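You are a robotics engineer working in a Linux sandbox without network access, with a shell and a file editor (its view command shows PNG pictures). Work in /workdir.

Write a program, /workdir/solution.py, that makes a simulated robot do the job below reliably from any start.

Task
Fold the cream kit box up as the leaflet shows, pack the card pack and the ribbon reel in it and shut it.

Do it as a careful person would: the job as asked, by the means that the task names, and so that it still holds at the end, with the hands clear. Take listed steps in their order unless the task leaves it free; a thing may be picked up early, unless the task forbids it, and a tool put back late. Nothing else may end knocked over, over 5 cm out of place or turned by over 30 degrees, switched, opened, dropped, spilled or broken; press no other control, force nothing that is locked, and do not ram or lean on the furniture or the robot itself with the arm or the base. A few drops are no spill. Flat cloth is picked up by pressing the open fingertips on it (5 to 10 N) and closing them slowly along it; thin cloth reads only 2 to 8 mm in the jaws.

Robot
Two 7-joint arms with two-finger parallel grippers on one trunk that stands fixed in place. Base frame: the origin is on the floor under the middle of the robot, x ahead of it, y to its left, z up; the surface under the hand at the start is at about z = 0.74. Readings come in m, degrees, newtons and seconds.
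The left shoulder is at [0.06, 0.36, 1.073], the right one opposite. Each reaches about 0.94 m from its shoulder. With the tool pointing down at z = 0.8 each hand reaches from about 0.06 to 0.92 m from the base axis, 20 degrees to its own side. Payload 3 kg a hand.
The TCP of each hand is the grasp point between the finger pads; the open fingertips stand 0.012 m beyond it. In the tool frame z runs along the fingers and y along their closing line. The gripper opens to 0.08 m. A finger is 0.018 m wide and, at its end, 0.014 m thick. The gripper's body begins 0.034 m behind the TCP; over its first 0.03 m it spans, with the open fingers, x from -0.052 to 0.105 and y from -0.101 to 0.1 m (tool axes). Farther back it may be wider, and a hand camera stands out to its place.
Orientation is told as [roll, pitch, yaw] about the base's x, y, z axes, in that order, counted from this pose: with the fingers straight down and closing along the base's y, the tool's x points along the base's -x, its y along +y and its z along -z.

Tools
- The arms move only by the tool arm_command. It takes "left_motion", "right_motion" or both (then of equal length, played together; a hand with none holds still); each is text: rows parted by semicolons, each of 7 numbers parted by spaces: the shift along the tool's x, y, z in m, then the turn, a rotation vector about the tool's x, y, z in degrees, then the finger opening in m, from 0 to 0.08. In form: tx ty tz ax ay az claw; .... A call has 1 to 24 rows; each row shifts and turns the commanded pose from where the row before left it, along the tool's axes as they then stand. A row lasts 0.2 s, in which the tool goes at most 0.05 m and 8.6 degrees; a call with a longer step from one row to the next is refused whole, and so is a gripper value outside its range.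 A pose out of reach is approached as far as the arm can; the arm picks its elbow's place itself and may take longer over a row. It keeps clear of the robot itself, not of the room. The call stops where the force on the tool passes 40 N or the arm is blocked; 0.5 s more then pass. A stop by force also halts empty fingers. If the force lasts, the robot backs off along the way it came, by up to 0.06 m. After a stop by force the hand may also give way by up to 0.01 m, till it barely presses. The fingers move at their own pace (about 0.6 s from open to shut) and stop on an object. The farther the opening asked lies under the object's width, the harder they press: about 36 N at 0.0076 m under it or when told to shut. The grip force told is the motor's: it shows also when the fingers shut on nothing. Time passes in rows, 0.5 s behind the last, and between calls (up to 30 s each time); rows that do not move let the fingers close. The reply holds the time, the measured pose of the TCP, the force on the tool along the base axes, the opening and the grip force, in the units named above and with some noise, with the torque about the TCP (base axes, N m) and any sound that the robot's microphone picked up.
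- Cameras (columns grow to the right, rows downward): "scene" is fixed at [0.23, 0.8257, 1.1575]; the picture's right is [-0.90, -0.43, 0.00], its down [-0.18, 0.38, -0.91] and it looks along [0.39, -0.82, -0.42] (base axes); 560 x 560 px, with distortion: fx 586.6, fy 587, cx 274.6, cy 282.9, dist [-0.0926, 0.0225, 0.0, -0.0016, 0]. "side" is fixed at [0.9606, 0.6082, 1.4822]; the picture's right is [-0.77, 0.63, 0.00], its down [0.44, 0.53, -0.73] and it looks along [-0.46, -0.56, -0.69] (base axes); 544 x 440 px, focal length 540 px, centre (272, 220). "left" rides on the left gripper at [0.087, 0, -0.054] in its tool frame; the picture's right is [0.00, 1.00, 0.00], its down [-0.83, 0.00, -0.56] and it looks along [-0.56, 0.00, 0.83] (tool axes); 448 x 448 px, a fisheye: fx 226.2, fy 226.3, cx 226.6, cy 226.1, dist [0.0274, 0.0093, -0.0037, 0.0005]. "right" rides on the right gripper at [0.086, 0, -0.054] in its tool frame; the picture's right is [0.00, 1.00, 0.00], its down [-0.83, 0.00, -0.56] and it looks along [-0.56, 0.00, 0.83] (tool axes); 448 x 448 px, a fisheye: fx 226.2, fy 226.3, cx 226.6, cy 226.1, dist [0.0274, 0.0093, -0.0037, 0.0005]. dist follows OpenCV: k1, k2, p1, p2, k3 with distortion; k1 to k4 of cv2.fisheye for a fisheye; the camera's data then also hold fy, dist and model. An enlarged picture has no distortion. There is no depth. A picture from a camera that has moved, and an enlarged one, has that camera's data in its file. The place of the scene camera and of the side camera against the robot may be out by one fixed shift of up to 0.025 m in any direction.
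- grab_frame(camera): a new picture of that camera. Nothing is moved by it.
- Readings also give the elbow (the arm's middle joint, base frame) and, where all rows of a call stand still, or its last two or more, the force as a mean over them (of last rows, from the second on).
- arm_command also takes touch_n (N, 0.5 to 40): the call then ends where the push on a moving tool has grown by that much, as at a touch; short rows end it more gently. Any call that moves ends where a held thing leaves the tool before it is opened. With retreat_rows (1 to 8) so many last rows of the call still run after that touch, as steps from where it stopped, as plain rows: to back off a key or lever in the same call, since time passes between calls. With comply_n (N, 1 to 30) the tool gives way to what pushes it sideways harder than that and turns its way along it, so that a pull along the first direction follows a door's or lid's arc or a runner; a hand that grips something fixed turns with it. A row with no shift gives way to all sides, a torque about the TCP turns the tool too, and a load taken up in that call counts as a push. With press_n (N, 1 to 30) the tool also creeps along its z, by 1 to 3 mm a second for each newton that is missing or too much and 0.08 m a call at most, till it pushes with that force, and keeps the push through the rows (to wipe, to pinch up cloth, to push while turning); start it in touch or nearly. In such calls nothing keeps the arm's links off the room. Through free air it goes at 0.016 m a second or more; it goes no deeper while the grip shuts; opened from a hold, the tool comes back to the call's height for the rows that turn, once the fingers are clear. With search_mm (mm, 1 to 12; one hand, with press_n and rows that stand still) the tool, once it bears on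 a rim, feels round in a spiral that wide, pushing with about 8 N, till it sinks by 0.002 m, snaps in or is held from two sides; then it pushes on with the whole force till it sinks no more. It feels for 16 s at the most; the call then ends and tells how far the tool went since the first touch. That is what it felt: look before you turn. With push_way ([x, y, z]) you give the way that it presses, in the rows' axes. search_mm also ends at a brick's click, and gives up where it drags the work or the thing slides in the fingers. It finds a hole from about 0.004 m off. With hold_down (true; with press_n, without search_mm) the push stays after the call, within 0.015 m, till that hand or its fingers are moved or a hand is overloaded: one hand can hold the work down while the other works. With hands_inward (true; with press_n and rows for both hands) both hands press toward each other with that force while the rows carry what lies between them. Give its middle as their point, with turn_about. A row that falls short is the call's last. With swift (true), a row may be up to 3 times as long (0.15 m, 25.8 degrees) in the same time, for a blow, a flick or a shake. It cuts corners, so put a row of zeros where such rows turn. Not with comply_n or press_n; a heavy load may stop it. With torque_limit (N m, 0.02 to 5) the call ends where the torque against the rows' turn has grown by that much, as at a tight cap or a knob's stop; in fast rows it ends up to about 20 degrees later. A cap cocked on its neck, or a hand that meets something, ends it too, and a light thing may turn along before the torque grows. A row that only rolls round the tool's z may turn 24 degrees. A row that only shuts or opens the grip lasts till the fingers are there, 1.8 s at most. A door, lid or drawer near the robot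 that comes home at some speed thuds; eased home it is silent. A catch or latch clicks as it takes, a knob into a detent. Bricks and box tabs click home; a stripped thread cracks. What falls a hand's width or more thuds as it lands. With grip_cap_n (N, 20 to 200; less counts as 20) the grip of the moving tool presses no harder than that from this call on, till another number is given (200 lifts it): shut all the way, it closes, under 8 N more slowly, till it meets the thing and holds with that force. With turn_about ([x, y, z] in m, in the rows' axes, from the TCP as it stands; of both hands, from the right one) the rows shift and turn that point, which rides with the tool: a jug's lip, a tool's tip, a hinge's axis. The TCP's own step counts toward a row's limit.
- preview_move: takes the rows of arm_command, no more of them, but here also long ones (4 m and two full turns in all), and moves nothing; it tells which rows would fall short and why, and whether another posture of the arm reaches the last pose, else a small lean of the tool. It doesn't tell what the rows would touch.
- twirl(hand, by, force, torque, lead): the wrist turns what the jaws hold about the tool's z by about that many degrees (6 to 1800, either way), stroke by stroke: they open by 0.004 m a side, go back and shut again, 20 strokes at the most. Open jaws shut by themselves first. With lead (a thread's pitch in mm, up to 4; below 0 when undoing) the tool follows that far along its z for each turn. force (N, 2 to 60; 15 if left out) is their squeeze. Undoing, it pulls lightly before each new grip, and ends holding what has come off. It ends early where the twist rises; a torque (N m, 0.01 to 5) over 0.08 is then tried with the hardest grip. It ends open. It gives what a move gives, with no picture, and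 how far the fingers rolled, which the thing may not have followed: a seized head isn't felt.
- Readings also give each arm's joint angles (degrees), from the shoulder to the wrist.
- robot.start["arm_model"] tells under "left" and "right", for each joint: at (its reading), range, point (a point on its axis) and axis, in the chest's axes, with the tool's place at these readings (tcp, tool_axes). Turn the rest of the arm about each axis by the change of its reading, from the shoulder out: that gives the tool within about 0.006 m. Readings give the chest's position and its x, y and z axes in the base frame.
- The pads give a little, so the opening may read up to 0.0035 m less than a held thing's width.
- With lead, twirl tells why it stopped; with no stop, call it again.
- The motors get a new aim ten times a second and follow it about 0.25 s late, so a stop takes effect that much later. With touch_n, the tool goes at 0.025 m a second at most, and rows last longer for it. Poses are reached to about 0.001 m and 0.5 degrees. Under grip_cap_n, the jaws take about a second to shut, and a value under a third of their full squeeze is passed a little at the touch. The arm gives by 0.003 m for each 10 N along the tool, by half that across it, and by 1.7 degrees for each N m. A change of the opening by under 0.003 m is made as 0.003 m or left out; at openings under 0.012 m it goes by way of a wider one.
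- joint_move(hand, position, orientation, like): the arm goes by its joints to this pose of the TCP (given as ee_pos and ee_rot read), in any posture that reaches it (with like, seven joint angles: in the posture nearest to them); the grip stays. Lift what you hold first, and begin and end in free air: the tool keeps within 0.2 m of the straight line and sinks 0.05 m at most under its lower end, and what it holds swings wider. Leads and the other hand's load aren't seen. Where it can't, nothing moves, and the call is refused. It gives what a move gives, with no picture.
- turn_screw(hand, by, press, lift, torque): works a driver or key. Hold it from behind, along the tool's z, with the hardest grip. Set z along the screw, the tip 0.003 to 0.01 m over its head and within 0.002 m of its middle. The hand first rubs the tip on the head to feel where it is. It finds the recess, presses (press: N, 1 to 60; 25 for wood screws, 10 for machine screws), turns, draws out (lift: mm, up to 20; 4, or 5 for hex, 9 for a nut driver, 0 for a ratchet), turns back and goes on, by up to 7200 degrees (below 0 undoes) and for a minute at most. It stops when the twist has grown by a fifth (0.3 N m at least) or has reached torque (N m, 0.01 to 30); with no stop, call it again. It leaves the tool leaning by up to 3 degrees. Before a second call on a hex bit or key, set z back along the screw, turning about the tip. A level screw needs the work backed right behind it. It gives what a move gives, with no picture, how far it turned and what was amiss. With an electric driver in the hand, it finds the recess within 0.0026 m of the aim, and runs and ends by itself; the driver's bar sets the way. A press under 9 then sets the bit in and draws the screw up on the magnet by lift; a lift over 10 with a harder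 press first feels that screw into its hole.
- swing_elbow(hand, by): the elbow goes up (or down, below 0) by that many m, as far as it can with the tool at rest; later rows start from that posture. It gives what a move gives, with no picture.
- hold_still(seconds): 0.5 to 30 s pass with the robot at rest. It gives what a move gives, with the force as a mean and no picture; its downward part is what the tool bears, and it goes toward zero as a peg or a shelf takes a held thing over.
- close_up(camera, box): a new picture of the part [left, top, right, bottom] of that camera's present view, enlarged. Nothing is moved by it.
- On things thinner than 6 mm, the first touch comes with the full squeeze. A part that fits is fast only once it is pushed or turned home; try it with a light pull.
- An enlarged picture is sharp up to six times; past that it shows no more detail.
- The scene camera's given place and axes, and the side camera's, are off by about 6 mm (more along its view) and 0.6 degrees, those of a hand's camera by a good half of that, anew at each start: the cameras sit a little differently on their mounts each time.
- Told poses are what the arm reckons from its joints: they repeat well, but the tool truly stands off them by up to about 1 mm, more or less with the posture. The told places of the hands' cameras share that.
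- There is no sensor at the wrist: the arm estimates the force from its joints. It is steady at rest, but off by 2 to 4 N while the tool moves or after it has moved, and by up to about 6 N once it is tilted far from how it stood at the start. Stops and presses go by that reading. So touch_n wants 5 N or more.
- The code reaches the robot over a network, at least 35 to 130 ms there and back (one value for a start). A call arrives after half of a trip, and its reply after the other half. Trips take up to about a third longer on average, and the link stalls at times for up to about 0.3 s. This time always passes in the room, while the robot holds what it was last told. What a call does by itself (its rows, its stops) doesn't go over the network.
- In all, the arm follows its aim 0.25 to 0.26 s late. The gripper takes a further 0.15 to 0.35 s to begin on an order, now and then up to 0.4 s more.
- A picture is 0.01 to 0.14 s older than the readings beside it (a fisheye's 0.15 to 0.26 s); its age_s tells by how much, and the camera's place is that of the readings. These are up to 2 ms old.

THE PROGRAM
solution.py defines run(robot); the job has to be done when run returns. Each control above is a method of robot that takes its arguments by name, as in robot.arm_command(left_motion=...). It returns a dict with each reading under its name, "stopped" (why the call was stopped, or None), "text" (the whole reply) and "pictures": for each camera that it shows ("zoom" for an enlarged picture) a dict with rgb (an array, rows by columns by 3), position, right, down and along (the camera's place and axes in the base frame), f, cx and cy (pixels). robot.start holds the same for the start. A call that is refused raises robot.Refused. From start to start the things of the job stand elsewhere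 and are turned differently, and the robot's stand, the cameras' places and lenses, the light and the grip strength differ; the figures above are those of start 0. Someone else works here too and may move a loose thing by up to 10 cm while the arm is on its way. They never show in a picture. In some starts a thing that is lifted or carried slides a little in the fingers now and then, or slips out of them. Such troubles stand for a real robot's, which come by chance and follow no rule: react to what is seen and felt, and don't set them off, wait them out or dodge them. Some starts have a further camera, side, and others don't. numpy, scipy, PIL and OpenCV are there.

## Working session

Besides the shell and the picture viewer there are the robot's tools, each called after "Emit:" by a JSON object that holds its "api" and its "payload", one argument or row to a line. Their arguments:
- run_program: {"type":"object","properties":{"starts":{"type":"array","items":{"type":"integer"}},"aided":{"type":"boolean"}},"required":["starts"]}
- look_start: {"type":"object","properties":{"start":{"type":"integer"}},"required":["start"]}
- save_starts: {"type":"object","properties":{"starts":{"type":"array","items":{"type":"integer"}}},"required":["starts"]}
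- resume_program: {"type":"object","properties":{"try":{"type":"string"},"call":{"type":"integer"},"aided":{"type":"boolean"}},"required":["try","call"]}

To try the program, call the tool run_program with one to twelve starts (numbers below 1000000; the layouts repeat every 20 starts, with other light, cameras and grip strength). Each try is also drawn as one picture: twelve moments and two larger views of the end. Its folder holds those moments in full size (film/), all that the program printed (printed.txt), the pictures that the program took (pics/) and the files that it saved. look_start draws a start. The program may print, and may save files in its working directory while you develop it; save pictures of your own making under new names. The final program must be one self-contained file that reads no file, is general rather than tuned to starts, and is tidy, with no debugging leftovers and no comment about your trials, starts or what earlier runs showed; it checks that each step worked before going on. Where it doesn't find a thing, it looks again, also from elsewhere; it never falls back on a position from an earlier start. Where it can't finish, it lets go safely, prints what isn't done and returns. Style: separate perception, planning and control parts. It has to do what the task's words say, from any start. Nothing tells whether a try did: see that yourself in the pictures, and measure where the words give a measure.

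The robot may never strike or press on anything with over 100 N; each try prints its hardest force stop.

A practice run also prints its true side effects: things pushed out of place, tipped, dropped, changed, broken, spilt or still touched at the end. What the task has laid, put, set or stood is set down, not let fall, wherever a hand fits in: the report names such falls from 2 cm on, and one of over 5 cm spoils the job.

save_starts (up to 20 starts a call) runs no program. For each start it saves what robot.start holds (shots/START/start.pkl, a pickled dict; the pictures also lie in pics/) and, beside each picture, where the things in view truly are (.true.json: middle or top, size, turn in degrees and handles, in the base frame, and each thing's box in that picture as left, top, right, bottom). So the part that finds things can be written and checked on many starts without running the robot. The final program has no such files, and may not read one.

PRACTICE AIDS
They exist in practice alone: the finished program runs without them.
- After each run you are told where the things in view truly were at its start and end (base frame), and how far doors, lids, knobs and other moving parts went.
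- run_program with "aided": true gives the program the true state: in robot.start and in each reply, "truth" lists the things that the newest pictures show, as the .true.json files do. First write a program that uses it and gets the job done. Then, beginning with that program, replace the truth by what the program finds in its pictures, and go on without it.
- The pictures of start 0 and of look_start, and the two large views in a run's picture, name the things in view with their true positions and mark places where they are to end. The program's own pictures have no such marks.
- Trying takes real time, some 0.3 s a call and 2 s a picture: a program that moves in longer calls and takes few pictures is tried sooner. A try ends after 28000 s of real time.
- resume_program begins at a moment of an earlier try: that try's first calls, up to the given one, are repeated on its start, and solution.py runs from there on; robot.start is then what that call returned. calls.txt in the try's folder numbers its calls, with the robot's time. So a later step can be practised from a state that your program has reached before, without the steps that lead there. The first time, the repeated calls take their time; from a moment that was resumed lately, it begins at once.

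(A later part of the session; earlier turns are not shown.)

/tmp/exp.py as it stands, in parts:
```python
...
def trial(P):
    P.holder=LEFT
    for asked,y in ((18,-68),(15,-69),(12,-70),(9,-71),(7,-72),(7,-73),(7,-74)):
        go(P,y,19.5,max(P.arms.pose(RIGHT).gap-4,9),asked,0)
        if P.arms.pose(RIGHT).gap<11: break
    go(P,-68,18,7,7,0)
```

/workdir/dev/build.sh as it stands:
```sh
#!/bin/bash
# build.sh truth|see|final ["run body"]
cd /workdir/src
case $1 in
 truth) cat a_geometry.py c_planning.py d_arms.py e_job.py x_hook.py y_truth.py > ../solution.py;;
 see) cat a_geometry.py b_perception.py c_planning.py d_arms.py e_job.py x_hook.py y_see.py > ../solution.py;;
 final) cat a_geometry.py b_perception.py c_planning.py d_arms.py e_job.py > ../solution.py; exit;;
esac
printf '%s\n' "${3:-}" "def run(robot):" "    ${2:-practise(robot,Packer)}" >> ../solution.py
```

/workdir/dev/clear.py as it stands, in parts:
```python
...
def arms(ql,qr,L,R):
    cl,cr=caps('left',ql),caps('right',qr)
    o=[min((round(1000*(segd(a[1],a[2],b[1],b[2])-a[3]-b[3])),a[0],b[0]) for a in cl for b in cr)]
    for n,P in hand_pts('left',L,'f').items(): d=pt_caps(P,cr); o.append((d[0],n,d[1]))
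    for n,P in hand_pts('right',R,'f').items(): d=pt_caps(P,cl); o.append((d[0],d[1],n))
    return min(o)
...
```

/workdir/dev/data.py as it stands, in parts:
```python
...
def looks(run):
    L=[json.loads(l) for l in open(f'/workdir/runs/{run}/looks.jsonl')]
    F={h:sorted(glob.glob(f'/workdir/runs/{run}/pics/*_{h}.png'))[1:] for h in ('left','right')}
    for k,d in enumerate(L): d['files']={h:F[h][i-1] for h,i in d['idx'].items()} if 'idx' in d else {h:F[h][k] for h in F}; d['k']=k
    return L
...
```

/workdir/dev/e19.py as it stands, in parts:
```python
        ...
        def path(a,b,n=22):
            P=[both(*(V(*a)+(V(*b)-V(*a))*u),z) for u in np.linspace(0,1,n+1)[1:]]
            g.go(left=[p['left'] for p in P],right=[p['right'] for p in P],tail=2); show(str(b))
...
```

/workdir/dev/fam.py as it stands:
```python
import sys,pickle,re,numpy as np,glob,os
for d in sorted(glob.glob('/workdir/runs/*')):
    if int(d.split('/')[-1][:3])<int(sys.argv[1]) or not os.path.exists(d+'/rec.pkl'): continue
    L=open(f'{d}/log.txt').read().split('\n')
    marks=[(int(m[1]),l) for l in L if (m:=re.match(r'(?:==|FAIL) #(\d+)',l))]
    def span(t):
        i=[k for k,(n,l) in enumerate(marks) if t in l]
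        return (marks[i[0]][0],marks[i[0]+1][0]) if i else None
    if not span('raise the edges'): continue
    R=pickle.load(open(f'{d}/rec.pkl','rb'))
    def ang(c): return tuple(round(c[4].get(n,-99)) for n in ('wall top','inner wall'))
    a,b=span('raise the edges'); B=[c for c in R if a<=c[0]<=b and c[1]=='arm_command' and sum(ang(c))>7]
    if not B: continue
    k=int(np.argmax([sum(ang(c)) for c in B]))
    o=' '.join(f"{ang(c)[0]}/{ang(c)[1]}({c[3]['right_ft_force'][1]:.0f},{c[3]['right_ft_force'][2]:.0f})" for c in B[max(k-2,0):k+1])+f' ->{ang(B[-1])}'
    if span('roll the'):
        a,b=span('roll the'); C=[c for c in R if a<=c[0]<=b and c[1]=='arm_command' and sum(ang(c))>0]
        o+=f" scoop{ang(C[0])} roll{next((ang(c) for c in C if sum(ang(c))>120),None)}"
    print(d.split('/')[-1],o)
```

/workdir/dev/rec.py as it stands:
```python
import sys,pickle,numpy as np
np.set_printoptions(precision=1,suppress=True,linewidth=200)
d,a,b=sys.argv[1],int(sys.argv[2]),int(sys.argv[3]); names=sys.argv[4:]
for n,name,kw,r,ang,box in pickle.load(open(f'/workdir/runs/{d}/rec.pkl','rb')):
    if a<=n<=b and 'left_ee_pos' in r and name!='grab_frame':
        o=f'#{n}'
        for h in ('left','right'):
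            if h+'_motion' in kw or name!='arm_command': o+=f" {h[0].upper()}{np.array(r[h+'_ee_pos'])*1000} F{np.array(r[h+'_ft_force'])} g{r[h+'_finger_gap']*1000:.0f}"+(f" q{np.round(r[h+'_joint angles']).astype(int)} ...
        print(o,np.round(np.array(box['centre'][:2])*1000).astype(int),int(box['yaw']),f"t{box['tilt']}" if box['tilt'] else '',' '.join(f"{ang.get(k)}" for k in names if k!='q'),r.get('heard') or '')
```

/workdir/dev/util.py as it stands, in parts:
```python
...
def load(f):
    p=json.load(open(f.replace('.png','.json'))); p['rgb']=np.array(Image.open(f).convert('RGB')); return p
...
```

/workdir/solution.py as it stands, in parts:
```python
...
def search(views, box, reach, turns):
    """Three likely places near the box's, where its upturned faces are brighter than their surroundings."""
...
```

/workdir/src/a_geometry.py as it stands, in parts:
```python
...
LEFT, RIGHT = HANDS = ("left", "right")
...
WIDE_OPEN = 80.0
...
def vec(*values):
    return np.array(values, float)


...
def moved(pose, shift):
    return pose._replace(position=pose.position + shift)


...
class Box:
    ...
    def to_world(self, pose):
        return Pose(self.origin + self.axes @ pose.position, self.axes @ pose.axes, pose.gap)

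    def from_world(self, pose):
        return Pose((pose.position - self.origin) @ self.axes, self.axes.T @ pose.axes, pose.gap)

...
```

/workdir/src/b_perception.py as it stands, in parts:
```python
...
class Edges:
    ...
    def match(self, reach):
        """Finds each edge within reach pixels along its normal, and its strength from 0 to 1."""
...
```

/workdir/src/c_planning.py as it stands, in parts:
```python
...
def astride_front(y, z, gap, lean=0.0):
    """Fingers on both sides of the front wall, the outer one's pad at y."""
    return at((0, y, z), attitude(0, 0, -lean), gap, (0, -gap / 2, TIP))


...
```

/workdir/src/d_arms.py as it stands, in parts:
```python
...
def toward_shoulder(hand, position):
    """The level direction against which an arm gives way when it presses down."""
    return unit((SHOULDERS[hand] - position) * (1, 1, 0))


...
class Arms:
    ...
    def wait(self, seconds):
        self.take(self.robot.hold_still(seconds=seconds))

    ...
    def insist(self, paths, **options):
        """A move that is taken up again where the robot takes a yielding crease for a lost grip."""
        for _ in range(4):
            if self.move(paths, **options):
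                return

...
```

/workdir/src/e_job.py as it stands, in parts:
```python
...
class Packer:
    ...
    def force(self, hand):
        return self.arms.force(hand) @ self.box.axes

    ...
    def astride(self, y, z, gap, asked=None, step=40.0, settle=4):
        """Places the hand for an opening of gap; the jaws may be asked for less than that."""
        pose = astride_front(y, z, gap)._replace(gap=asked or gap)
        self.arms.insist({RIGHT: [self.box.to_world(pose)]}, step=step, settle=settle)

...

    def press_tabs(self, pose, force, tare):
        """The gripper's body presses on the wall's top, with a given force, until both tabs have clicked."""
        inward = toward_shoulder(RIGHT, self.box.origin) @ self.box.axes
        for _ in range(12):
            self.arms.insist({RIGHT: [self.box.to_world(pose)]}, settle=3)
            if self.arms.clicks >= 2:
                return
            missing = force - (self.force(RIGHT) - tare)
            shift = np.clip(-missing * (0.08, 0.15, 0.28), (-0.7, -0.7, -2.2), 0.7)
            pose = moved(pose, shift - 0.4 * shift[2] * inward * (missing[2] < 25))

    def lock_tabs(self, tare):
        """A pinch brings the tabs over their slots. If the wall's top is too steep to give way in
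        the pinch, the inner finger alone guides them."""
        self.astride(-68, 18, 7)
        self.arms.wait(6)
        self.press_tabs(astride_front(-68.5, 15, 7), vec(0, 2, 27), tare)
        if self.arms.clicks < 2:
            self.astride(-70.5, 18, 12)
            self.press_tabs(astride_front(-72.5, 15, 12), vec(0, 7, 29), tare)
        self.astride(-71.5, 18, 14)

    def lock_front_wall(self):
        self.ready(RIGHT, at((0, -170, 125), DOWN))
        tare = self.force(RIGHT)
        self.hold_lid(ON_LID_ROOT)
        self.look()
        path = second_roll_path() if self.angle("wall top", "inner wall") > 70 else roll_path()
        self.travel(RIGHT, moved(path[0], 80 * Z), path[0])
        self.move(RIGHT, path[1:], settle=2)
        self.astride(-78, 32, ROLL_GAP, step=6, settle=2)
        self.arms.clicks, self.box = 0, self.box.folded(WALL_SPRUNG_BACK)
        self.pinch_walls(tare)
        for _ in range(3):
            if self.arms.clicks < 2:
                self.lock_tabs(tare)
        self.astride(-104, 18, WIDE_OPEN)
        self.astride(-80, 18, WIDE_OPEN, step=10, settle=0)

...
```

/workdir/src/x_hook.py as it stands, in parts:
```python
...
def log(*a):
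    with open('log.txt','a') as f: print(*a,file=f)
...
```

View /workdir/runs/104_start35/film.png

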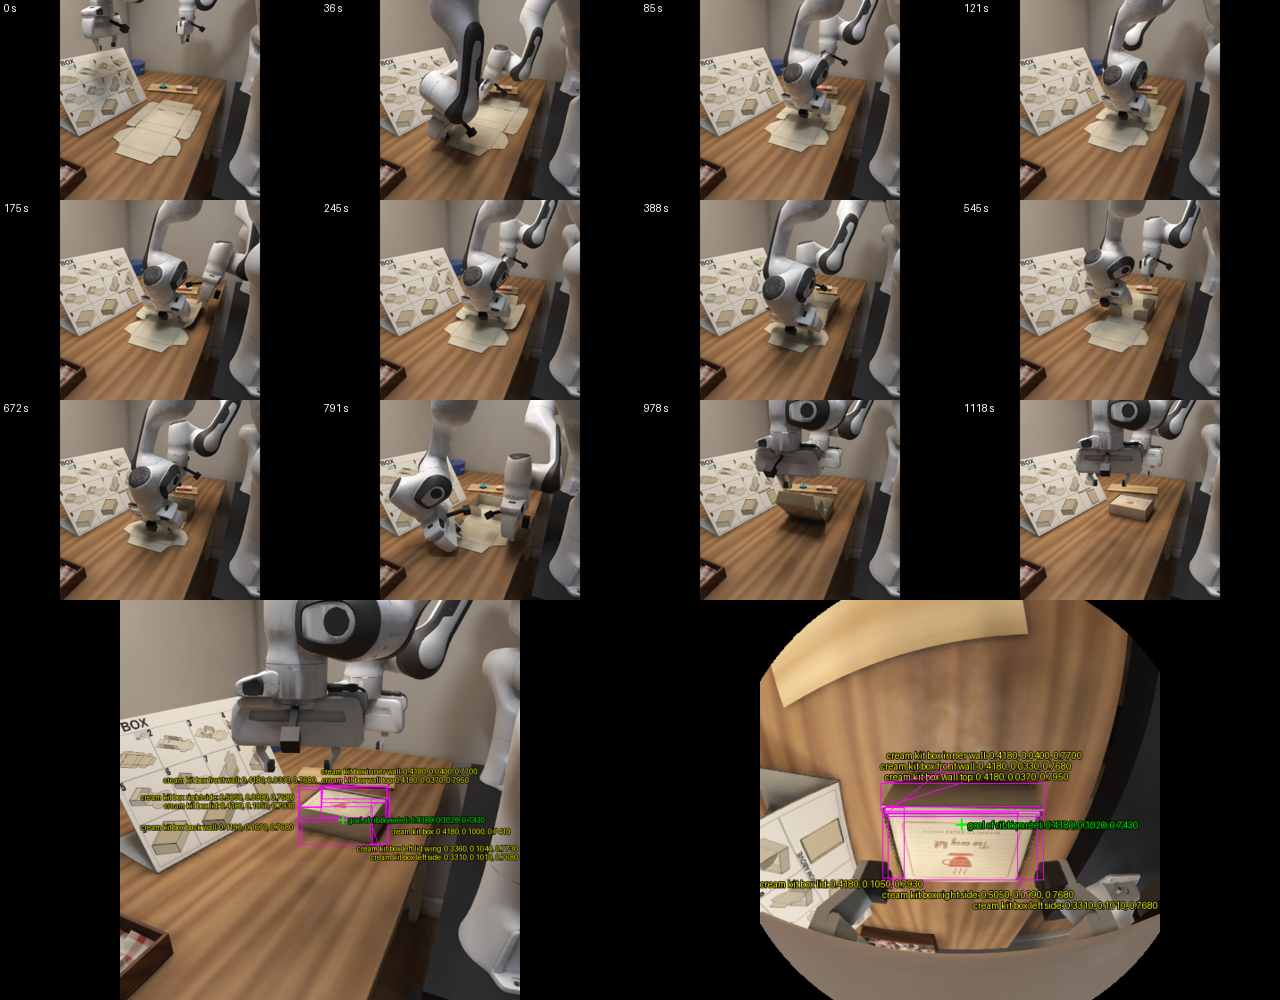

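```bash
cd /workdir && python3 dev/fam.py 104; for s in 35 39; do echo == $s; sed -n '/raise the edges/,/stand the sides/p' runs/104_start$s/log.txt | cut -c1-150; done; grep -E 'ribb' runs/104_start31/log.txt | cut -c1-150
```

```text
104_start30 16/15(-12,2) 17/36(-11,7) 16/58(-6,4) ->(5, 27) scoop(6, 28) roll(15, 120)
104_start31 16/16(-13,3) 12/43(-14,11) 12/62(-7,9) ->(2, 28) scoop(4, 29) roll(13, 122)
104_start33 14/17(-17,7) 12/44(-11,10) 10/64(-6,9) ->(0, 30) scoop(1, 31) roll(10, 123)
104_start34 14/16(-17,5) 10/44(-12,10) 9/64(-7,8) ->(0, 29) scoop(1, 30) roll(10, 123)
104_start35 6/6(-11,-2) ->(6, 6) scoop(1, 30) roll(10, 123)
104_start36 15/15(-15,5) 12/43(-10,11) 11/64(-6,3) ->(0, 30) scoop(1, 30) roll(10, 123)
104_start37 15/18(-17,6) 11/44(-11,12) 10/63(-5,9) ->(0, 29) scoop(1, 30) roll(10, 123)
104_start39 6/6(-11,1) ->(6, 6) scoop(1, 30) roll(10, 123)
== 35
== #52 t=69 raise the edges of the walls
  #79 look (411.7,105.3,-0.5) IW=2 s0.94 err[ 0.1 -0.1 -0.3]  
  #127 PARK (411.6,104.3,-0.2) ns=17 fs=18 s0.95 err[-1.2  0.6 -0.2]  
== #127 t=195 raise the edges of the walls
  #154 look (412.2,106.5,0.0) IW=31 s0.92 err[-0.3 -0.5 -0.2]  
  #163 PARK (411.5,105.2,-0.1) IW=29 s0.95 err[-1.1  0.9 -0.3]  
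== #163 t=259 stand the sides up
== 39
== #35 t=51 raise the edges of the walls
  #60 look (486.2,93.4,0.4)  s0.87 err[-0.9 -0.6  0.4]  
  #65 look (487.9,92.5,0.2)  s0.67 err[ 0.7 -1.5  0.2]  
  #109 PARK (486.5,92.0,0.3) ns=16 fs=17 s0.97 err[-1.2 -0.1  0.1]  
== #109 t=177 raise the edges of the walls
  #136 look (487.9,96.0,0.5) IW=29 s0.85 err[ 0.2 -0.5  0.1]  
  #147 PARK (486.4,93.3,0.4)  s0.96 err[-1.2 -0.1  0.2]  
== #147 t=244 stand the sides up
== #457 t=945 pack the ribbon reel
  #459 ribb r380 None None
  #461 ribb r380 [ 792.3 -256.6  764. ] yaw0 m0.06 err[0.3 0.4 0. ] 5 tilt0
  #464 ribb r130 [ 793.9 -258.7  764. ] yaw0 m0.01 err[ 1.9 -1.7  0. ] 5 tilt0
  #470 ribb r60 [506.8 -47.  790.8] yaw0 m0.03 err[ 1.8  1.  -0.2] 3 tilt1
  #480 ribb r70 [501.5  96.1 759. ] yaw0 m0.11 err[0.5 0.1 0. ] 3 tilt0
```

```bash
cd /workdir && cat > /tmp/b.py <<'E'
import sys,pickle,re,numpy as np,glob,os
np.set_printoptions(precision=1,suppress=True,linewidth=200)
for d in sorted(glob.glob('/workdir/runs/10[34]_*')):
    L=open(f'{d}/log.txt').read().split('\n')
    marks=[(int(m[1]),l) for l in L if (m:=re.match(r'(?:==|FAIL) #(\d+)',l))]
    R=pickle.load(open(f'{d}/rec.pkl','rb'))
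    for k,(n,l) in enumerate(marks):
        if 'raise the edges' not in l: continue
        C=[c for c in R if n<c[0]<=marks[k+1][0] and c[1]=='arm_command' and 'right_motion' in c[2] and c[3]['right_ee_pos'][2]<0.80]
        i=[j for j,c in enumerate(C) if c[3]['right_ee_pos'][2]<0.756][0]
        j=[q for q in range(i,len(C)) if C[q][3]['right_ee_pos'][2]>0.756][0]
        y0=C[j-1][3]['right_ee_pos'][1]*1000; tare=np.array(C[i-1][3]['right_ft_force'])
        print(d[-2:],f"x{C[j][3]['right_ee_pos'][0]*1000:.0f} tare{tare[1]:4.1f}",' | '.join(f"{c[3]['right_ee_pos'][1]*1000-y0:4.1f},{c[3]['right_ee_pos'][2]*1000-752:4.1f} F{-c[3]['right_ft_force'][1]:3.0f},{c[3]['right_ft_force'][2]:3.0f} {c[4].get('wall top',-99):2.0f}/{c[4].get('inner wall',-99):2.0f}" for c in C[j-1:j+4]))
E
python3 /tmp/b.py
```

```text
20 x498 tare 1.5  0.0, 0.9 F 15,  9 -0/ 0 |  2.3, 6.7 F 10, -1  2/ 2 |  6.6,16.8 F 12, -1  6/ 6 | 12.5,27.6 F 13,  2 15/16 | 25.4,43.0 F 12, 10  9/46
22 x444 tare-1.6  0.0, 0.5 F 18,  7 -0/ 0 |  1.6, 7.2 F 12, -0  2/ 2 |  6.4,17.5 F 14,  2  6/ 6 | 12.4,28.3 F 16,  5 15/17 | 24.8,42.4 F 14, 11 14/40
23 x479 tare 1.0  0.0, 0.7 F 16,  7 -0/ 0 |  1.7, 7.5 F 10, -2  2/ 2 |  5.9,17.3 F 12, -1  6/ 5 | 12.6,28.5 F 14,  3 16/16 | 25.0,42.7 F 12,  6 16/38
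24 x489 tare-0.3  0.0, 0.9 F 17,  8 -0/ 0 |  2.7, 6.4 F 13,  0  2/ 2 |  6.4,16.5 F 11,  0  6/ 6 | 12.8,27.9 F 16,  3 15/16 | 29.1,38.8 F -0, -1 -0/ 2
24 x489 tare-0.6  0.0, 0.7 F 16,  6 -0/ 2 |  2.6, 8.4 F  9, -0  4/ 6 |  6.3,19.5 F 11,  1 10/13 | 12.9,30.2 F 15,  4 15/21 | 26.2,43.1 F 10,  8 14/44
25 x491 tare 0.0  0.0, 0.7 F 18, 10 -0/ 0 |  2.0, 7.7 F 11,  0  2/ 2 |  5.9,16.9 F 12,  1  6/ 6 | 12.4,28.4 F 15,  4 15/17 | 25.8,42.9 F 12, 10 11/45
26 x492 tare-1.5  0.0, 0.8 F 18,  6 -0/ 0 |  2.4, 7.5 F 13, -2  2/ 2 |  6.5,16.4 F 14,  0  6/ 6 | 11.7,28.3 F 16,  6 14/16 | 25.2,43.4 F 12,  9 11/44
27 x488 tare-1.1  0.0, 0.9 F 19, 11 -0/ 0 |  1.8, 7.3 F 11,  2  2/ 2 |  5.7,17.5 F 16,  2  8/ 8 | 11.6,29.2 F 16,  7 15/16 | 24.4,43.1 F 12, 10 10/44
30 x482 tare 2.3  0.0, 0.8 F 15,  9  0/ 0 |  2.2, 7.1 F 10, -1  2/ 2 |  6.2,17.3 F 12,  1  6/ 5 | 12.1,28.7 F 12,  2 16/15 | 24.7,42.5 F 11,  7 17/36
31 x539 tare 0.3  0.0, 0.4 F 17,  8 -0/ 0 |  2.2, 6.7 F 10, -0  2/ 2 |  6.2,16.6 F 12,  1  6/ 6 | 12.3,28.8 F 13,  3 16/16 | 25.8,43.5 F 14, 11 12/43
33 x492 tare 0.1  0.0, 0.7 F 16,  6 -0/-0 |  2.3, 6.8 F 12,  0  2/ 2 |  5.6,17.2 F 15,  2  7/ 7 | 11.8,29.0 F 17,  7 14/17 | 25.0,43.6 F 11, 10 12/44
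34 x486 tare-0.6  0.0, 1.1 F 17,  9 -0/ 0 |  2.5, 6.7 F 10,  0  1/ 1 |  6.8,17.4 F 12,  2  6/ 6 | 12.2,28.4 F 17,  5 14/16 | 25.5,43.3 F 12, 10 10/44
35 x410 tare-1.0  0.0, 1.0 F 18,  8  0/ 0 |  2.6, 6.9 F 12, -3  2/ 2 |  7.3,17.3 F 11, -2  6/ 6 | 19.5,27.7 F -1, -2 -0/-0 | 31.1,37.2 F -1, -1 -0/-0
35 x411 tare 2.5  0.0, 1.4 F 14,  2 -0/-0 |  1.7, 9.9 F  9, -3  3/ 3 |  4.7,19.7 F 12, -1 10/10 | 11.0,31.4 F 12,  2 15/20 | 24.3,44.6 F  7,  7 12/45
36 x489 tare 0.1  0.0, 0.8 F 16, 12  0/ 0 |  2.2, 6.6 F 12,  2  2/ 1 |  5.8,16.7 F 13,  3  6/ 5 | 11.6,27.3 F 15,  5 15/15 | 24.6,42.0 F 10, 11 12/43
37 x454 tare 0.1  0.0, 0.8 F 16,  7 -0/ 0 |  2.1, 7.3 F 11,  2  2/ 2 |  5.7,17.3 F 15,  2  8/ 8 | 11.5,29.4 F 17,  6 15/18 | 24.6,43.7 F 11, 12 11/44
39 x488 tare-0.1  0.0, 0.8 F 18,  9 -0/ 0 |  2.2, 7.0 F 12, -0  2/ 2 |  6.3,16.5 F 11,  1  6/ 6 | 17.5,27.1 F  1, -1  0/ 0 | 30.1,37.6 F -0, -1  0/ 0
39 x489 tare 1.4  0.0, 1.2 F 14,  3 -0/ 0 |  1.6, 9.0 F 10,  0  3/ 3 |  4.9,19.8 F 13,  2 10/10 | 11.5,31.6 F 14,  5 15/20 | 24.9,45.1 F  9,  8 12/45
```

```bash
cd /workdir && cat > /tmp/mv.py <<'E'
import json,glob,os,numpy as np,pickle
for d in sorted(glob.glob('/workdir/runs/*')):
    f=d+'/looks.jsonl'
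    if not os.path.exists(f): continue
    first={}; out=[]
    for l in open(f):
        r=json.loads(l)
        for k,t in (r.get('things') or {}).items():
            if not t: continue
            c=np.array(t['centre'])*1000
            if k in first and abs(c[2]-first[k][2])<2 and np.linalg.norm(c-first[k])>12: out.append(f"{k} #{r['n']} {np.round(c-first[k])}")
            first[k]=c
    if out: print(d.split('/')[-1],out[:4])
E
python3 /tmp/mv.py | tail -30
```

```text
062_start11 ['ribbon reel #450 [-60.  14.   0.]']
062_start7 ['card pack #39 [-84.  -4.   0.]', 'ribbon reel #39 [-90. -11.   0.]', 'goods board #39 [-94.  -9.   0.]', 'card pack #64 [-16.  -3.   0.]']
064_start0 ['ribbon reel #508 [-57.  21.   0.]']
068_start3 ['ribbon reel #472 [24. 56.  0.]', 'ribbon reel #496 [110. -51.   0.]', 'ribbon reel #509 [109. -50.  -1.]', 'ribbon reel #524 [-190.  -10.    1.]']
084_start8 ['card pack #501 [-12.  13.   0.]', 'ribbon reel #501 [-12.  12.   0.]', 'card pack #543 [-13.  13.   0.]', 'ribbon reel #543 [-12.  12.   0.]']
087_start8 ['card pack #530 [-2. 13.  0.]']
097_start18 ['ribbon reel #463 [-52.   1.   0.]']
```

```bash
cd /workdir && cat > /tmp/mv2.py <<'E'
import json,glob,os,numpy as np,pickle
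for d in sorted(glob.glob('/workdir/runs/*')):
    f=d+'/rec.pkl'
    if not os.path.exists(f): continue
    try: R=pickle.load(open(f,'rb'))
    except Exception: continue
    last=None; out=[]
    for c in R:
        b=c[5] if len(c)>5 else None
        if not b or 'left_ee_pos' not in c[3]: continue
        p=np.array(b['centre'][:2])*1000
        if last is not None and np.linalg.norm(p-last)>15 and min(c[3]['left_ee_pos'][2],c[3]['right_ee_pos'][2])>0.77 and lz>0.77: out.append(f"#{c[0]} {np.round(p-last)}")
        last=p; lz=min(c[3]['left_ee_pos'][2],c[3]['right_ee_pos'][2])
    if out: print(d.split('/')[-1],out[:4])
E
python3 /tmp/mv2.py | tail -30; grep -l "slipped out" runs/*/log.txt | tr '\n' ' '
```

```text
071_start3 ['#490 [ -5. -16.]', '#492 [ 1. 28.]']
084_start8 ['#496 [-17.  21.]', '#538 [-16.  18.]']
runs/068_start3/log.txt runs/081_start3/log.txt 
```

```bash
cd /workdir && dev/build.sh final && python3 - <<'E'
import ast,re,collections
s=open('solution.py').read(); t=ast.parse(s)
words=collections.Counter(re.findall(r'[A-Za-z_]\w*',s))
names=set()
for n in ast.walk(t):
    if isinstance(n,(ast.FunctionDef,ast.ClassDef)): names.add(n.name)
    if isinstance(n,ast.Name) and isinstance(n.ctx,ast.Store): names.add(n.id)
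    if isinstance(n,ast.Attribute) and isinstance(n.ctx,ast.Store): names.add(n.attr)
    if isinstance(n,ast.arg): names.add(n.arg)
print('once:',[n for n in names if words[n]<2])
for f in ast.walk(t):
    if isinstance(f,ast.FunctionDef):
        loads={n.id for n in ast.walk(f) if isinstance(n,ast.Name) and isinstance(n.ctx,ast.Load)}
        st={n.id for n in ast.walk(f) if isinstance(n,ast.Name) and isinstance(n.ctx,ast.Store)}|{a.arg for a in f.args.args}
        u=st-loads-{'_','self'}
        if u: print(f.name,u)
print(len(s.split('\n')),'lines; longest',max(map(len,s.split('\n'))))
print([l for l in s.split('\n') if re.search(r'print\(|open\(|truth|aided|debug|trial[^s]? run|start \d',l)])
E
grep -n -B3 -A1 '^# ====' solution.py | grep -c . ; grep -n 'def astride_front\|lean=0.0\|WIDE_OPEN, 30' solution.py
```

```text
once: []
1800 lines; longest 120
['        print(f"Not done: {\'; \'.join(stage.what for stage in stages)}. Reason: {trouble}.")']
63
771:    def __init__(self, hand, name, crease, length, yaw, lean=0.0, sweep_tilt=0.0):
893:def astride_front(y, z, gap, lean=0.0):
900:    up = [astride_front(*inner_wall_point(wall, 0, 0, -16), WIDE_OPEN, 30) for wall in range(28, 89, 6)]
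```

```bash
cd /workdir && grep -h ' end ' runs/097_*/log.txt runs/103_*/log.txt | cut -c1-130; ls runs/104_start30; sed -n 1,3p runs/104_start30/printed.txt | cut -c1-200
```

```text
== #612 end (493.1,91.1,-0.0) FW=90 WT=83 IW=96 BW=90 L=91 F=90 ns=89 nfe=90 nbe=90 nw=88 fs=89 ffe=90 fbe=90 fw=88
== #509 end (496.6,88.0,0.2) FW=90 WT=79 IW=100 BW=90 L=91 F=89 ns=89 nfe=90 nbe=90 nw=89 fs=89 ffe=90 fbe=90 fw=88
== #499 end (493.9,83.9,-1.4) FW=90 WT=79 IW=100 BW=90 L=90 F=90 ns=89 nfe=90 nbe=90 nw=88 fs=89 ffe=90 fbe=90 fw=88
== #504 end (478.2,87.2,2.7) FW=90 WT=78 IW=101 BW=89 L=92 F=88 ns=90 nfe=90 nbe=90 nw=89 fs=90 ffe=90 fbe=90 fw=88
== #511 end (546.1,89.0,-0.0) FW=90 WT=81 IW=98 BW=88 L=93 F=87 ns=89 nfe=90 nbe=90 nw=89 fs=89 ffe=90 fbe=90 fw=88
== #521 end (496.8,83.4,1.7) FW=90 WT=78 IW=101 BW=88 L=92 F=88 ns=89 nfe=90 nbe=89 nw=88 fs=89 ffe=90 fbe=89 fw=88
== #517 end (452.6,94.3,0.6) FW=90 WT=79 IW=100 BW=88 L=93 F=86 ns=90 nfe=90 nbe=90 nw=88 fs=90 ffe=90 fbe=90 fw=88
== #564 end (477.4,118.3,3.0) FW=90 WT=78 IW=101 BW=88 L=93 F=87 ns=89 nfe=90 nbe=90 nw=88 fs=89 ffe=90 fbe=90 fw=88
== #548 end (497.5,93.0,0.6) FW=90 WT=79 IW=100 BW=89 L=93 F=87 ns=90 nfe=90 nbe=90 nw=89 fs=90 ffe=90 fbe=90 fw=88
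== #492 end (498.8,90.7,1.7) FW=90 WT=79 IW=100 BW=88 L=92 F=87 ns=89 nfe=90 nbe=90 nw=89 fs=89 ffe=90 fbe=90 fw=88
== #497 end (504.1,117.7,-0.0) FW=90 WT=79 IW=100 BW=90 L=92 F=88 ns=89 nfe=90 nbe=90 nw=88 fs=89 ffe=90 fbe=90 fw=88
== #497 end (496.1,121.3,-0.1) FW=90 WT=78 IW=101 BW=90 L=91 F=89 ns=89 nfe=90 nbe=90 nw=88 fs=89 ffe=90 fbe=90 fw=88
calls.txt
film
film.png
log.txt
looks.jsonl
pics
printed.txt
rec.pkl
solution.py
```

```bash
cd /workdir && grep -n -A6 'roll the front' runs/104_start30/log.txt | cut -c1-140; cat dev/exp.sh; cat /tmp/exp.py; cat dev/res.py; n=$(grep 'click, click' runs/104_start30/log.txt | sed 's/.*#\([0-9]*\).*/\1/'); python3 dev/rec.py 104_start30 $((n-6)) $((n+5)) "front wall" "wall top" "inner wall" | cut -c1-170
```

```text
20:== #225 t=497 roll the front wall in and lock its tabs
21-   #267 ! heard: click, click
22-  #281 PARK (483.7,114.5,0.4) FW=89 WT=90 IW=91 nfe=90 fs=89 ffe=90 s0.97 err[-0.3 -0.9  0.2] WT:90/79 IW:91/100 
23-== #281 t=598 fold the lid's far wing
24-  #305 look (485.2,117.8,1.5) fw=20 s0.88 err[ 0.4 -0.4  0.1]  
25-  #318 PARK (485.5,117.2,1.7) fw=87 s0.97 err[-0.3 -1.1  0. ]  
26-== #318 t=674 fold the lid's near wing
#!/bin/bash
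# exp.sh RUN CALL 'code with P' : resume build that runs only the given code (helpers in /tmp/exp.py)
cd /workdir; python dev/res.py $1 $2 "shut" "" "$3
raise Unfinished('end')"
python - <<'F'
s=open('/workdir/solution.py').read(); open('/workdir/solution.py','w').write(s+open('/tmp/exp.py').read())
F

def st(P,tag):
    r=REC.last; T=REC.T
    log(tag,f"g{r['right_finger_gap']*1000:.1f} G{r['right_gripper_force']:.0f} F{r['right_ft_force']} z{r['right_ee_pos'][2]*1000-752:.1f}",*[T[k]['now'] for k in ('front wall','wall top','inner wall')],T['cream kit box']['tilt'],T['cream kit box']['centre'][1],r.get('heard') or '')
def go(P,y,z,gap,asked,lean):
    P.arms.insist({RIGHT:[P.box.to_world(astride_front(y,z,gap,lean)._replace(gap=asked))]},settle=4); st(P,(y,z,round(gap,1),asked,lean))
def trial(P):
    P.holder=LEFT
    for asked,y in ((18,-68),(15,-69),(12,-70),(9,-71),(7,-72),(7,-73),(7,-74)):
        go(P,y,19.5,max(P.arms.pose(RIGHT).gap-4,9),asked,0)
        if P.arms.pose(RIGHT).gap<11: break
    go(P,-68,18,7,7,0)
"""res.py RUN CALL 'first' ['last'] [extra code]: build solution.py to resume a recorded run at a call"""
import sys,json,subprocess,pickle
run,call,first=sys.argv[1],int(sys.argv[2]),sys.argv[3]; last=sys.argv[4] if len(sys.argv)>4 and sys.argv[4] else None
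extra=sys.argv[5] if len(sys.argv)>5 else ''
L=[json.loads(l) for l in open(f'/workdir/runs/{run}/looks.jsonl')]
d=[x for x in L if x['n']<=call and x['found']][-1]
body=f"practise(robot,Packer,first={first!r},last={last!r},n={call},prepare=prep)"
pre=f"def prep(P):\n    recall({d['found']},{d['errors']})(P)\n"+''.join('    '+l+'\n' for l in extra.split('\n') if l)
subprocess.run(['/workdir/dev/build.sh','see',body,pre])
#261 R[484.2  50.  764.7] F[0.  6.5 1.3] g13 [484 115] 0  90.1 67.8 112.1 
#262 R[484.3  50.1 764.2] F[-0.7  6.2  5.1] g13 [484 115] 0 t1 90.1 67.8 112.2 
#263 R[484.3  50.2 764. ] F[-2.1  4.9  8.3] g13 [484 115] 0  90.1 67.8 112.2 
#264 R[484.5  50.1 763.9] F[-1.2  8.4 12.7] g13 [484 115] 0 t1 90.0 68.0 111.9 
#265 R[484.5  50.2 763.5] F[-0.3  7.8 15.8] g13 [484 115] 0 t1 89.9 70.6 109.5 
#266 R[484.6  50.1 763.4] F[-0.2  9.6 17.5] g13 [484 115] 0 t1 89.9 72.4 107.7 
#267 R[484.6  50.3 762.5] F[ 0.4  9.1 20.3] g12 [484 115] 0 t1 89.6 80.2 100.1 click, click
#268 R[484.1  51.1 769.3] F[-2.   5.1  0.1] g13 [484 115] 0 t2 89.6 80.2 100.2 
#269 R[485.3  50.6 770.3] F[-0.8  2.1  0.4] g80 [484 115] 0  89.6 78.6 100.4 
#270 R[485.   74.1 770.4] F[-1.2 -0.1  0.9] g80 [484 115] 0  89.6 78.6 100.4 
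#271 R[485.1  74.4 855.1] F[-2.   0.2 -0.2] g80 [484 115] 0  89.6 78.6 100.4 
#272 L[482.3 265.3 758.2] F[-3.   1.1  6.4] g80 [484 115] 0  89.6 78.6 100.4 
```

```bash
cd /workdir && cat >> /tmp/exp.py <<'E'
def home(P):
    P.holder=LEFT; st(P,'start')
    pose=P.box.from_world(P.arms.pose(RIGHT))._replace(gap=7.0); pose=moved(pose,-5.5*Z+1.0*Y)
    P.arms.aim[RIGHT]=P.arms.aim[RIGHT]._replace(gap=7.0)
    P.arms.aim[RIGHT]=P.box.to_world(pose)
    for dz in (0,1,1,1,1):
        pose=moved(pose,-dz*Z)
        P.arms.insist({RIGHT:[P.box.to_world(pose)]},settle=3); st(P,dz)
        if P.arms.force(RIGHT)[2]>31: break
    for _ in range(3):
        P.arms.wait(10); st(P,'wait')
    for _ in range(5):
        pose=moved(pose,3*Z)
        P.arms.insist({RIGHT:[P.box.to_world(pose)]},settle=3); st(P,'up')
    P.astride(-104,18,WIDE_OPEN); st(P,'open')
    P.arms.wait(10); st(P,'wait')
E
dev/exp.sh 104_start30 267 'home(P)'
```

```text
(no output)
```

Emit:
{"api": "resume_program", "payload": {
  "try": "104_start30",
  "call": 267,
  "aided": true
}}

```text
start 30: the program ran to its end; ended at 634 s after 18 calls; force stops 0; side effects: kitbox lid is still touched; picture: runs/105_start30/film.png
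truly, at the start (base frame, m): cream kit box middle [0.414, 0.158, 0.741], turned 13.0 degrees; card pack middle [0.528, -0.163, 0.756], turned 99.0 degrees; cream kit box inside top [0.414, 0.159, 0.743], turned 13.0 degrees; ribbon reel middle [0.399, -0.175, 0.756], turned 96.0 degrees; leaflet middle [0.789, 0.088, 0.873], turned -102.0 degrees; cream kit box right side middle [0.524, 0.184, 0.741], turned to -0.0 degrees (shut 90.0, open 0.0); cream kit box right front ear middle [0.545, 0.094, 0.741], turned to -0.0 degrees (shut 90.0, open 0.0); cream kit box right back ear middle [0.503, 0.274, 0.741], turned to 0.0 degrees (shut 90.0, open 0.0); cream kit box front wall middle [0.436, 0.067, 0.741], turned to -0.0 degrees (shut 90.0, open 0.0); cream kit box right lid wing middle [0.471, 0.36, 0.741], turned to 0.0 degrees (shut 90.0, open 0.0); cream kit box wall top middle [0.443, 0.038, 0.741], turned to -0.0 degrees (shut 90.0, open 0.0); cream kit box back wall middle [0.393, 0.248, 0.741], turned to -0.0 degrees (shut 90.0, open 0.0); goods board middle [0.459, -0.169, 0.744], turned 96.0 degrees; cream kit box inner wall middle [0.449, 0.009, 0.741], turned to -0.0 degrees (shut 90.0, open 0.0); cream kit box lid middle [0.372, 0.334, 0.741], turned to -0.0 degrees (shut 90.0, open 0.0); cream kit box left side middle [0.304, 0.132, 0.741], turned to -0.0 degrees (shut 90.0, open 0.0)
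truly, at the end (base frame, m): cream kit box middle [0.482, 0.114, 0.742], turned 0.0 degrees; card pack middle [0.528, -0.163, 0.756], turned 99.0 degrees; cream kit box inside top [0.482, 0.116, 0.743], turned 0.0 degrees; ribbon reel middle [0.399, -0.175, 0.756], turned 96.0 degrees; cream kit box front wall middle [0.482, 0.047, 0.768], turned to 89.5 degrees (shut 90.0, open 0.0); cream kit box inner wall middle [0.482, 0.054, 0.769], turned to 94.3 degrees (shut 90.0, open 0.0); cream kit box wall top middle [0.482, 0.05, 0.795], turned to 84.9 degrees (shut 90.0, open 0.0); cream kit box lid middle [0.483, 0.295, 0.741], turned to 1.0 degrees (shut 90.0, open 0.0); cream kit box right front ear middle [0.54, 0.05, 0.769], turned to 89.6 degrees (shut 90.0, open 0.0); cream kit box left front ear middle [0.425, 0.05, 0.769], turned to 89.6 degrees (shut 90.0, open 0.0); cream kit box back wall middle [0.483, 0.207, 0.742], turned to -1.3 degrees (shut 90.0, open 0.0); cream kit box left back ear middle [0.425, 0.179, 0.769], turned to 85.8 degrees (shut 90.0, open 0.0); cream kit box right back ear middle [0.54, 0.18, 0.769], turned to 84.7 degrees (shut 90.0, open 0.0); cream kit box left lid wing middle [0.381, 0.298, 0.742], turned to 0.3 degrees (shut 90.0, open 0.0); cream kit box right lid wing middle [0.585, 0.298, 0.742], turned to 0.3 degrees (shut 90.0, open 0.0); cream kit box right side middle [0.569, 0.114, 0.769], turned to 89.0 degrees (shut 90.0, open 0.0)
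truly, parts that move: cream kit box right side turns from 90 (shut) to 0 (open) degrees: -0 at the start, -0 to 143.2 on the way, 89 at the end; cream kit box right front ear turns from 90 (shut) to 0 (open) degrees: -0 at the start, -14.5 to 143.7 on the way, 89.6 at the end; cream kit box right back ear turns from 90 (shut) to 0 (open) degrees: 0 at the start, -14.7 to 143.4 on the way, 84.7 at the end; cream kit box front wall turns from 90 (shut) to 0 (open) degrees: -0 at the start, -0.2 to 90.5 on the way, 89.5 at the end; cream kit box right lid wing turns from 90 (shut) to 0 (open) degrees: 0 at the start, 0 to 0.3 on the way, 0.3 at the end; cream kit box wall top turns from 90 (shut) to 0 (open) degrees: -0 at the start, -0 to 86.4 on the way, 84.9 at the end; cream kit box back wall turns from 90 (shut) to 0 (open) degrees: -0 at the start, -2.5 to 0.3 on the way, -1.3 at the end; cream kit box inner wall turns from 90 (shut) to 0 (open) degrees: -0 at the start, -0 to 125.7 on the way, 94.3 at the end
```

```bash
cd /workdir && cut -c1-160 runs/105_start30/log.txt; tail -4 runs/105_start30/calls.txt | cut -c1-150
```

```text
start g12.5 G1 F[0.4, 9.1, 20.3] z10.5 89.6 80.2 100.1 1 0.115 click, click
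0 g10.1 G10 F[0.7, 11.7, 20.1] z10.2 89.9 80.8 99.6 0 0.115 
1 g10.1 G10 F[0.2, 12.2, 22.3] z10.2 89.9 80.9 99.6 0 0.115 
1 g9.9 G10 F[-0.4, 11.7, 24.3] z10.1 89.9 81.3 99.1 0 0.115 
1 g9.9 G10 F[-0.4, 11.8, 24.2] z10.0 89.9 82.0 98.5 0 0.115 
1 g9.9 G9 F[-1.1, 11.0, 26.3] z9.9 89.9 83.3 97.2 0 0.115 
wait g9.3 G20 F[-1.0, 10.3, 27.5] z9.7 89.9 85.0 95.6 0 0.115 
wait g9.3 G20 F[-1.0, 9.9, 26.8] z9.7 89.7 85.8 94.8 0 0.115 
wait g9.3 G21 F[-0.4, 10.2, 27.1] z9.9 89.6 86.4 94.2 0 0.115 
up g9.3 G20 F[1.6, 12.8, 20.4] z9.9 89.6 86.4 94.1 0 0.115 
up g9.3 G21 F[3.6, 14.9, 13.4] z9.9 89.5 86.4 94.1 0 0.115 
up g9.3 G20 F[4.1, 15.7, 7.8] z10.1 89.5 86.4 94.1 0 0.115 
up g9.3 G20 F[3.5, 15.0, 2.1] z10.1 89.6 86.4 94.1 0 0.114 
up g9.3 G21 F[3.0, 15.5, -0.7] z12.1 89.5 86.4 94.1 0 0.114 
open g80.0 G0 F[0.3, -0.6, 1.7] z13.7 89.5 85.0 94.2 0 0.114 
wait g80.0 G0 F[0.1, -0.6, 1.7] z13.7 89.5 84.9 94.3 0 0.114 
FAIL #284 Unfinished('end') ['prep:1897'] 
   (482.4,113.6,-0.2) FW=90 WT=85 IW=94 ns=89 nfe=90 nbe=86 fs=89 ffe=90 fbe=85 
   [-8.3, 25.5, 16.4, 141.5, 67.2, 25.1, 31.9] [53.9, 36.8, -9.4, 116.7, 12.0, 28.1, 35.1] [-2.0, -4.8, 23.4] [0.1, -0.6, 1.7]
282 621.2 s arm_command
283 622.8 s arm_command
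284 633.4 s hold_still
285 633.5 s grab_frame
```

```bash
cd /workdir && cat >> /tmp/exp.py <<'E'
def home2(P):
    P.holder=LEFT; st(P,'start'); tare=np.zeros(3)
    P.astride(-71.5, 18, 14); st(P,'rel')
    pose=astride_front(-70.5,12,14)
    inward = toward_shoulder(RIGHT, P.box.origin) @ P.box.axes
    for _ in range(7):
        P.arms.insist({RIGHT: [P.box.to_world(pose)]}, settle=3); st(P,'p')
        missing = vec(0,0,30) - (P.force(RIGHT) - tare)
        shift = np.clip(-missing * (0.08, 0.15, 0.28), (-0.7, -0.7, -2.2), 0.7)
        pose = moved(pose, shift - 0.4 * shift[2] * inward * (missing[2] < 25))
    for _ in range(4):
        P.arms.wait(5); st(P,'wait')
    P.astride(-71.5, 18, 14); st(P,'rel')
    P.astride(-104,18,WIDE_OPEN); st(P,'open')
    P.arms.wait(20); st(P,'wait')
E
dev/exp.sh 104_start30 267 'home2(P)'
```

```text
(no output)
```

Emit:
{"api": "resume_program", "payload": {
  "try": "104_start30",
  "call": 267,
  "aided": true
}}

```text
start 30: the program ran to its end; ended at 635 s after 18 calls; force stops 0; side effects: kitbox lid is still touched; kitbox roll is still touched; picture: runs/106_start30/film.png
truly, at the start (base frame, m): cream kit box middle [0.414, 0.158, 0.741], turned 13.0 degrees; card pack middle [0.528, -0.163, 0.756], turned 99.0 degrees; cream kit box inside top [0.414, 0.159, 0.743], turned 13.0 degrees; ribbon reel middle [0.399, -0.175, 0.756], turned 96.0 degrees; leaflet middle [0.789, 0.088, 0.873], turned -102.0 degrees; cream kit box right side middle [0.524, 0.184, 0.741], turned to -0.0 degrees (shut 90.0, open 0.0); cream kit box right front ear middle [0.545, 0.094, 0.741], turned to -0.0 degrees (shut 90.0, open 0.0); cream kit box right back ear middle [0.503, 0.274, 0.741],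 turned to 0.0 degrees (shut 90.0, open 0.0); cream kit box front wall middle [0.436, 0.067, 0.741], turned to -0.0 degrees (shut 90.0, open 0.0); cream kit box right lid wing middle [0.471, 0.36, 0.741], turned to 0.0 degrees (shut 90.0, open 0.0); cream kit box wall top middle [0.443, 0.038, 0.741], turned to -0.0 degrees (shut 90.0, open 0.0); cream kit box back wall middle [0.393, 0.248, 0.741], turned to -0.0 degrees (shut 90.0, open 0.0); goods board middle [0.459, -0.169, 0.744], turned 96.0 degrees; cream kit box inner wall middle [0.449, 0.009, 0.741], turned to -0.0 degrees (shut 90.0, open 0.0); cream kit box lid middle [0.372, 0.334, 0.741], turned to -0.0 degrees (shut 90.0, open 0.0); cream kit box left side middle [0.304, 0.132, 0.741], turned to -0.0 degrees (shut 90.0, open 0.0)
truly, at the end (base frame, m): cream kit box middle [0.484, 0.115, 0.742], turned 0.0 degrees; card pack middle [0.528, -0.163, 0.756], turned 99.0 degrees; cream kit box inside top [0.484, 0.117, 0.743], turned 0.0 degrees; ribbon reel middle [0.399, -0.175, 0.756], turned 96.0 degrees; cream kit box front wall middle [0.484, 0.048, 0.768], turned to 89.4 degrees (shut 90.0, open 0.0); cream kit box inner wall middle [0.484, 0.056, 0.769], turned to 90.6 degrees (shut 90.0, open 0.0); cream kit box wall top middle [0.484, 0.052, 0.795], turned to 88.7 degrees (shut 90.0, open 0.0); cream kit box lid middle [0.483, 0.297, 0.741], turned to 1.0 degrees (shut 90.0, open 0.0); cream kit box left front ear middle [0.427, 0.052, 0.768], turned to 89.6 degrees (shut 90.0, open 0.0); cream kit box right front ear middle [0.542, 0.052, 0.768], turned to 89.6 degrees (shut 90.0, open 0.0); cream kit box back wall middle [0.483, 0.209, 0.742], turned to -1.3 degrees (shut 90.0, open 0.0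); cream kit box left back ear middle [0.426, 0.18, 0.769], turned to 85.8 degrees (shut 90.0, open 0.0); cream kit box right back ear middle [0.541, 0.181, 0.769], turned to 84.7 degrees (shut 90.0, open 0.0); cream kit box left lid wing middle [0.381, 0.299, 0.742], turned to 0.3 degrees (shut 90.0, open 0.0); cream kit box right lid wing middle [0.585, 0.3, 0.742], turned to 0.3 degrees (shut 90.0, open 0.0); cream kit box left side middle [0.397, 0.115, 0.769], turned to 89.2 degrees (shut 90.0, open 0.0)
truly, parts that move: cream kit box right side turns from 90 (shut) to 0 (open) degrees: -0 at the start, -0 to 89.2 on the way, 89.2 at the end; cream kit box right front ear turns from 90 (shut) to 0 (open) degrees: -0 at the start, -0 to 90.1 on the way, 89.6 at the end; cream kit box right back ear turns from 90 (shut) to 0 (open) degrees: 0 at the start, 0 to 84.7 on the way, 84.7 at the end; cream kit box front wall turns from 90 (shut) to 0 (open) degrees: -0 at the start, -0 to 90.2 on the way, 89.4 at the end; cream kit box right lid wing turns from 90 (shut) to 0 (open) degrees: 0 at the start, 0 to 0.3 on the way, 0.3 at the end; cream kit box wall top turns from 90 (shut) to 0 (open) degrees: -0 at the start, -0 to 89.3 on the way, 88.7 at the end; cream kit box back wall turns from 90 (shut) to 0 (open) degrees: -0 at the start, -2.6 to -0 on the way, -1.3 at the end; cream kit box inner wall turns from 90 (shut) to 0 (open) degrees: -0 at the start, -0 to 100.2 on the way, 90.6 at the end
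```

```bash
cd /workdir && cut -c1-160 runs/106_start30/log.txt
```

```text
start g12.5 G1 F[0.4, 9.1, 20.3] z10.5 89.6 80.2 100.1 1 0.115 click, click
rel g13.6 G4 F[2.5, 11.8, 7.1] z11.0 89.6 80.2 100.2 1 0.115 
p g13.0 G2 F[-1.0, 6.2, 18.6] z10.8 89.6 80.2 100.2 0 0.115 
p g12.8 G2 F[-0.5, 5.3, 22.4] z10.6 89.6 80.2 100.1 0 0.115 
p g12.5 G1 F[-0.1, 4.2, 26.7] z10.3 89.6 83.0 97.5 0 0.115 
p g12.2 G0 F[-0.1, 4.0, 27.3] z9.8 89.7 87.2 93.3 0 0.115 
p g12.2 G0 F[-0.1, 3.7, 28.2] z9.7 89.7 88.6 91.9 0 0.115 
p g12.2 G0 F[-1.2, 1.3, 31.1] z9.6 90.1 89.1 91.3 0 0.115 
p g12.2 G0 F[-1.2, 1.5, 31.1] z9.6 90.1 89.1 91.3 0 0.115 
wait g12.2 G0 F[-1.1, 1.8, 31.2] z9.6 90.2 89.1 91.3 0 0.115 
wait g12.2 G0 F[-0.8, 1.7, 31.0] z9.6 90.2 89.2 91.2 0 0.115 
wait g12.2 G0 F[-0.7, 1.8, 30.9] z9.6 90.2 89.3 91.2 0 0.115 
wait g12.2 G0 F[-0.7, 1.8, 30.9] z9.6 90.2 89.3 91.2 0 0.115 
rel g13.6 G4 F[3.7, 12.1, 5.3] z9.9 89.5 89.3 91.2 1 0.115 
open g80.0 G0 F[0.1, 2.9, 6.4] z9.9 89.4 88.7 90.5 0 0.115 
wait g80.0 G0 F[0.1, 2.5, 6.5] z9.9 89.4 88.7 90.6 0 0.115 
FAIL #284 Unfinished('end') ['prep:1897'] 
   (483.8,115.3,0.2) FW=89 WT=89 IW=91 ns=89 nfe=90 nbe=86 fs=89 ffe=90 fbe=85 
   [-8.3, 25.5, 16.4, 141.5, 67.4, 25.0, 32.0] [53.8, 37.4, -9.2, 116.4, 12.0, 27.2, 35.0] [-1.0, -2.5, 22.9] [0.1, 2.5, 6.5]
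```

```bash
cd /workdir && python3 - <<'E'
p='src/e_job.py'; s=open(p).read()
a=s.index('    def press_tabs(self'); b=s.index('    def lock_front_wall(self')
s=s[:a]+'''    def locked(self):
        return self.arms.clicks >= 2

    def press_top(self, y, gap, force, tare, until=None):
        """Astride the wall, the gripper's body presses on its top with a given force, for a while."""
        pose = astride_front(y, 15, gap)
        inward = toward_shoulder(RIGHT, self.box.origin) @ self.box.axes
        for _ in range(12):
            self.arms.insist({RIGHT: [self.box.to_world(pose)]}, settle=3)
            if until and until():
                return
            missing = force - (self.force(RIGHT) - tare)
            shift = np.clip(-missing * (0.08, 0.15, 0.28), (-0.7, -0.7, -2.2), 0.7)
            pose = moved(pose, shift - 0.4 * shift[2] * inward * (missing[2] < 25))

    def lock_tabs(self, tare):
        """A pinch brings the tabs over their slots, and a push from above makes them click in.

        If the wall's top is too steep to give way in the pinch, the inner finger alone guides them.
        """
        self.astride(-68, 18, 7)
        self.arms.wait(6)
        self.press_top(-68.5, 7, vec(0, 2, 27), tare, until=self.locked)
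        if not self.locked():
            self.astride(-70.5, 18, 12)
            self.press_top(-72.5, 12, vec(0, 7, 29), tare, until=self.locked)
        self.astride(-71.5, 18, 14)

    def square_top(self, tare):
        """Pushes the locked tabs all the way home, so that the wall's top lies level."""
        self.press_top(-71, 14, vec(0, 1, 29), tare)
        self.astride(-71.5, 18, 14)

'''+s[b:]
old='''            if self.arms.clicks < 2:
                self.lock_tabs(tare)
'''
new='''            if not self.locked():
                self.lock_tabs(tare)
        if self.locked():
            self.square_top(tare)
'''
assert old in s; s=s.replace(old,new); open(p,'w').write(s)
E
dev/build.sh see; grep -c press_tabs solution.py
```

```text
0
```

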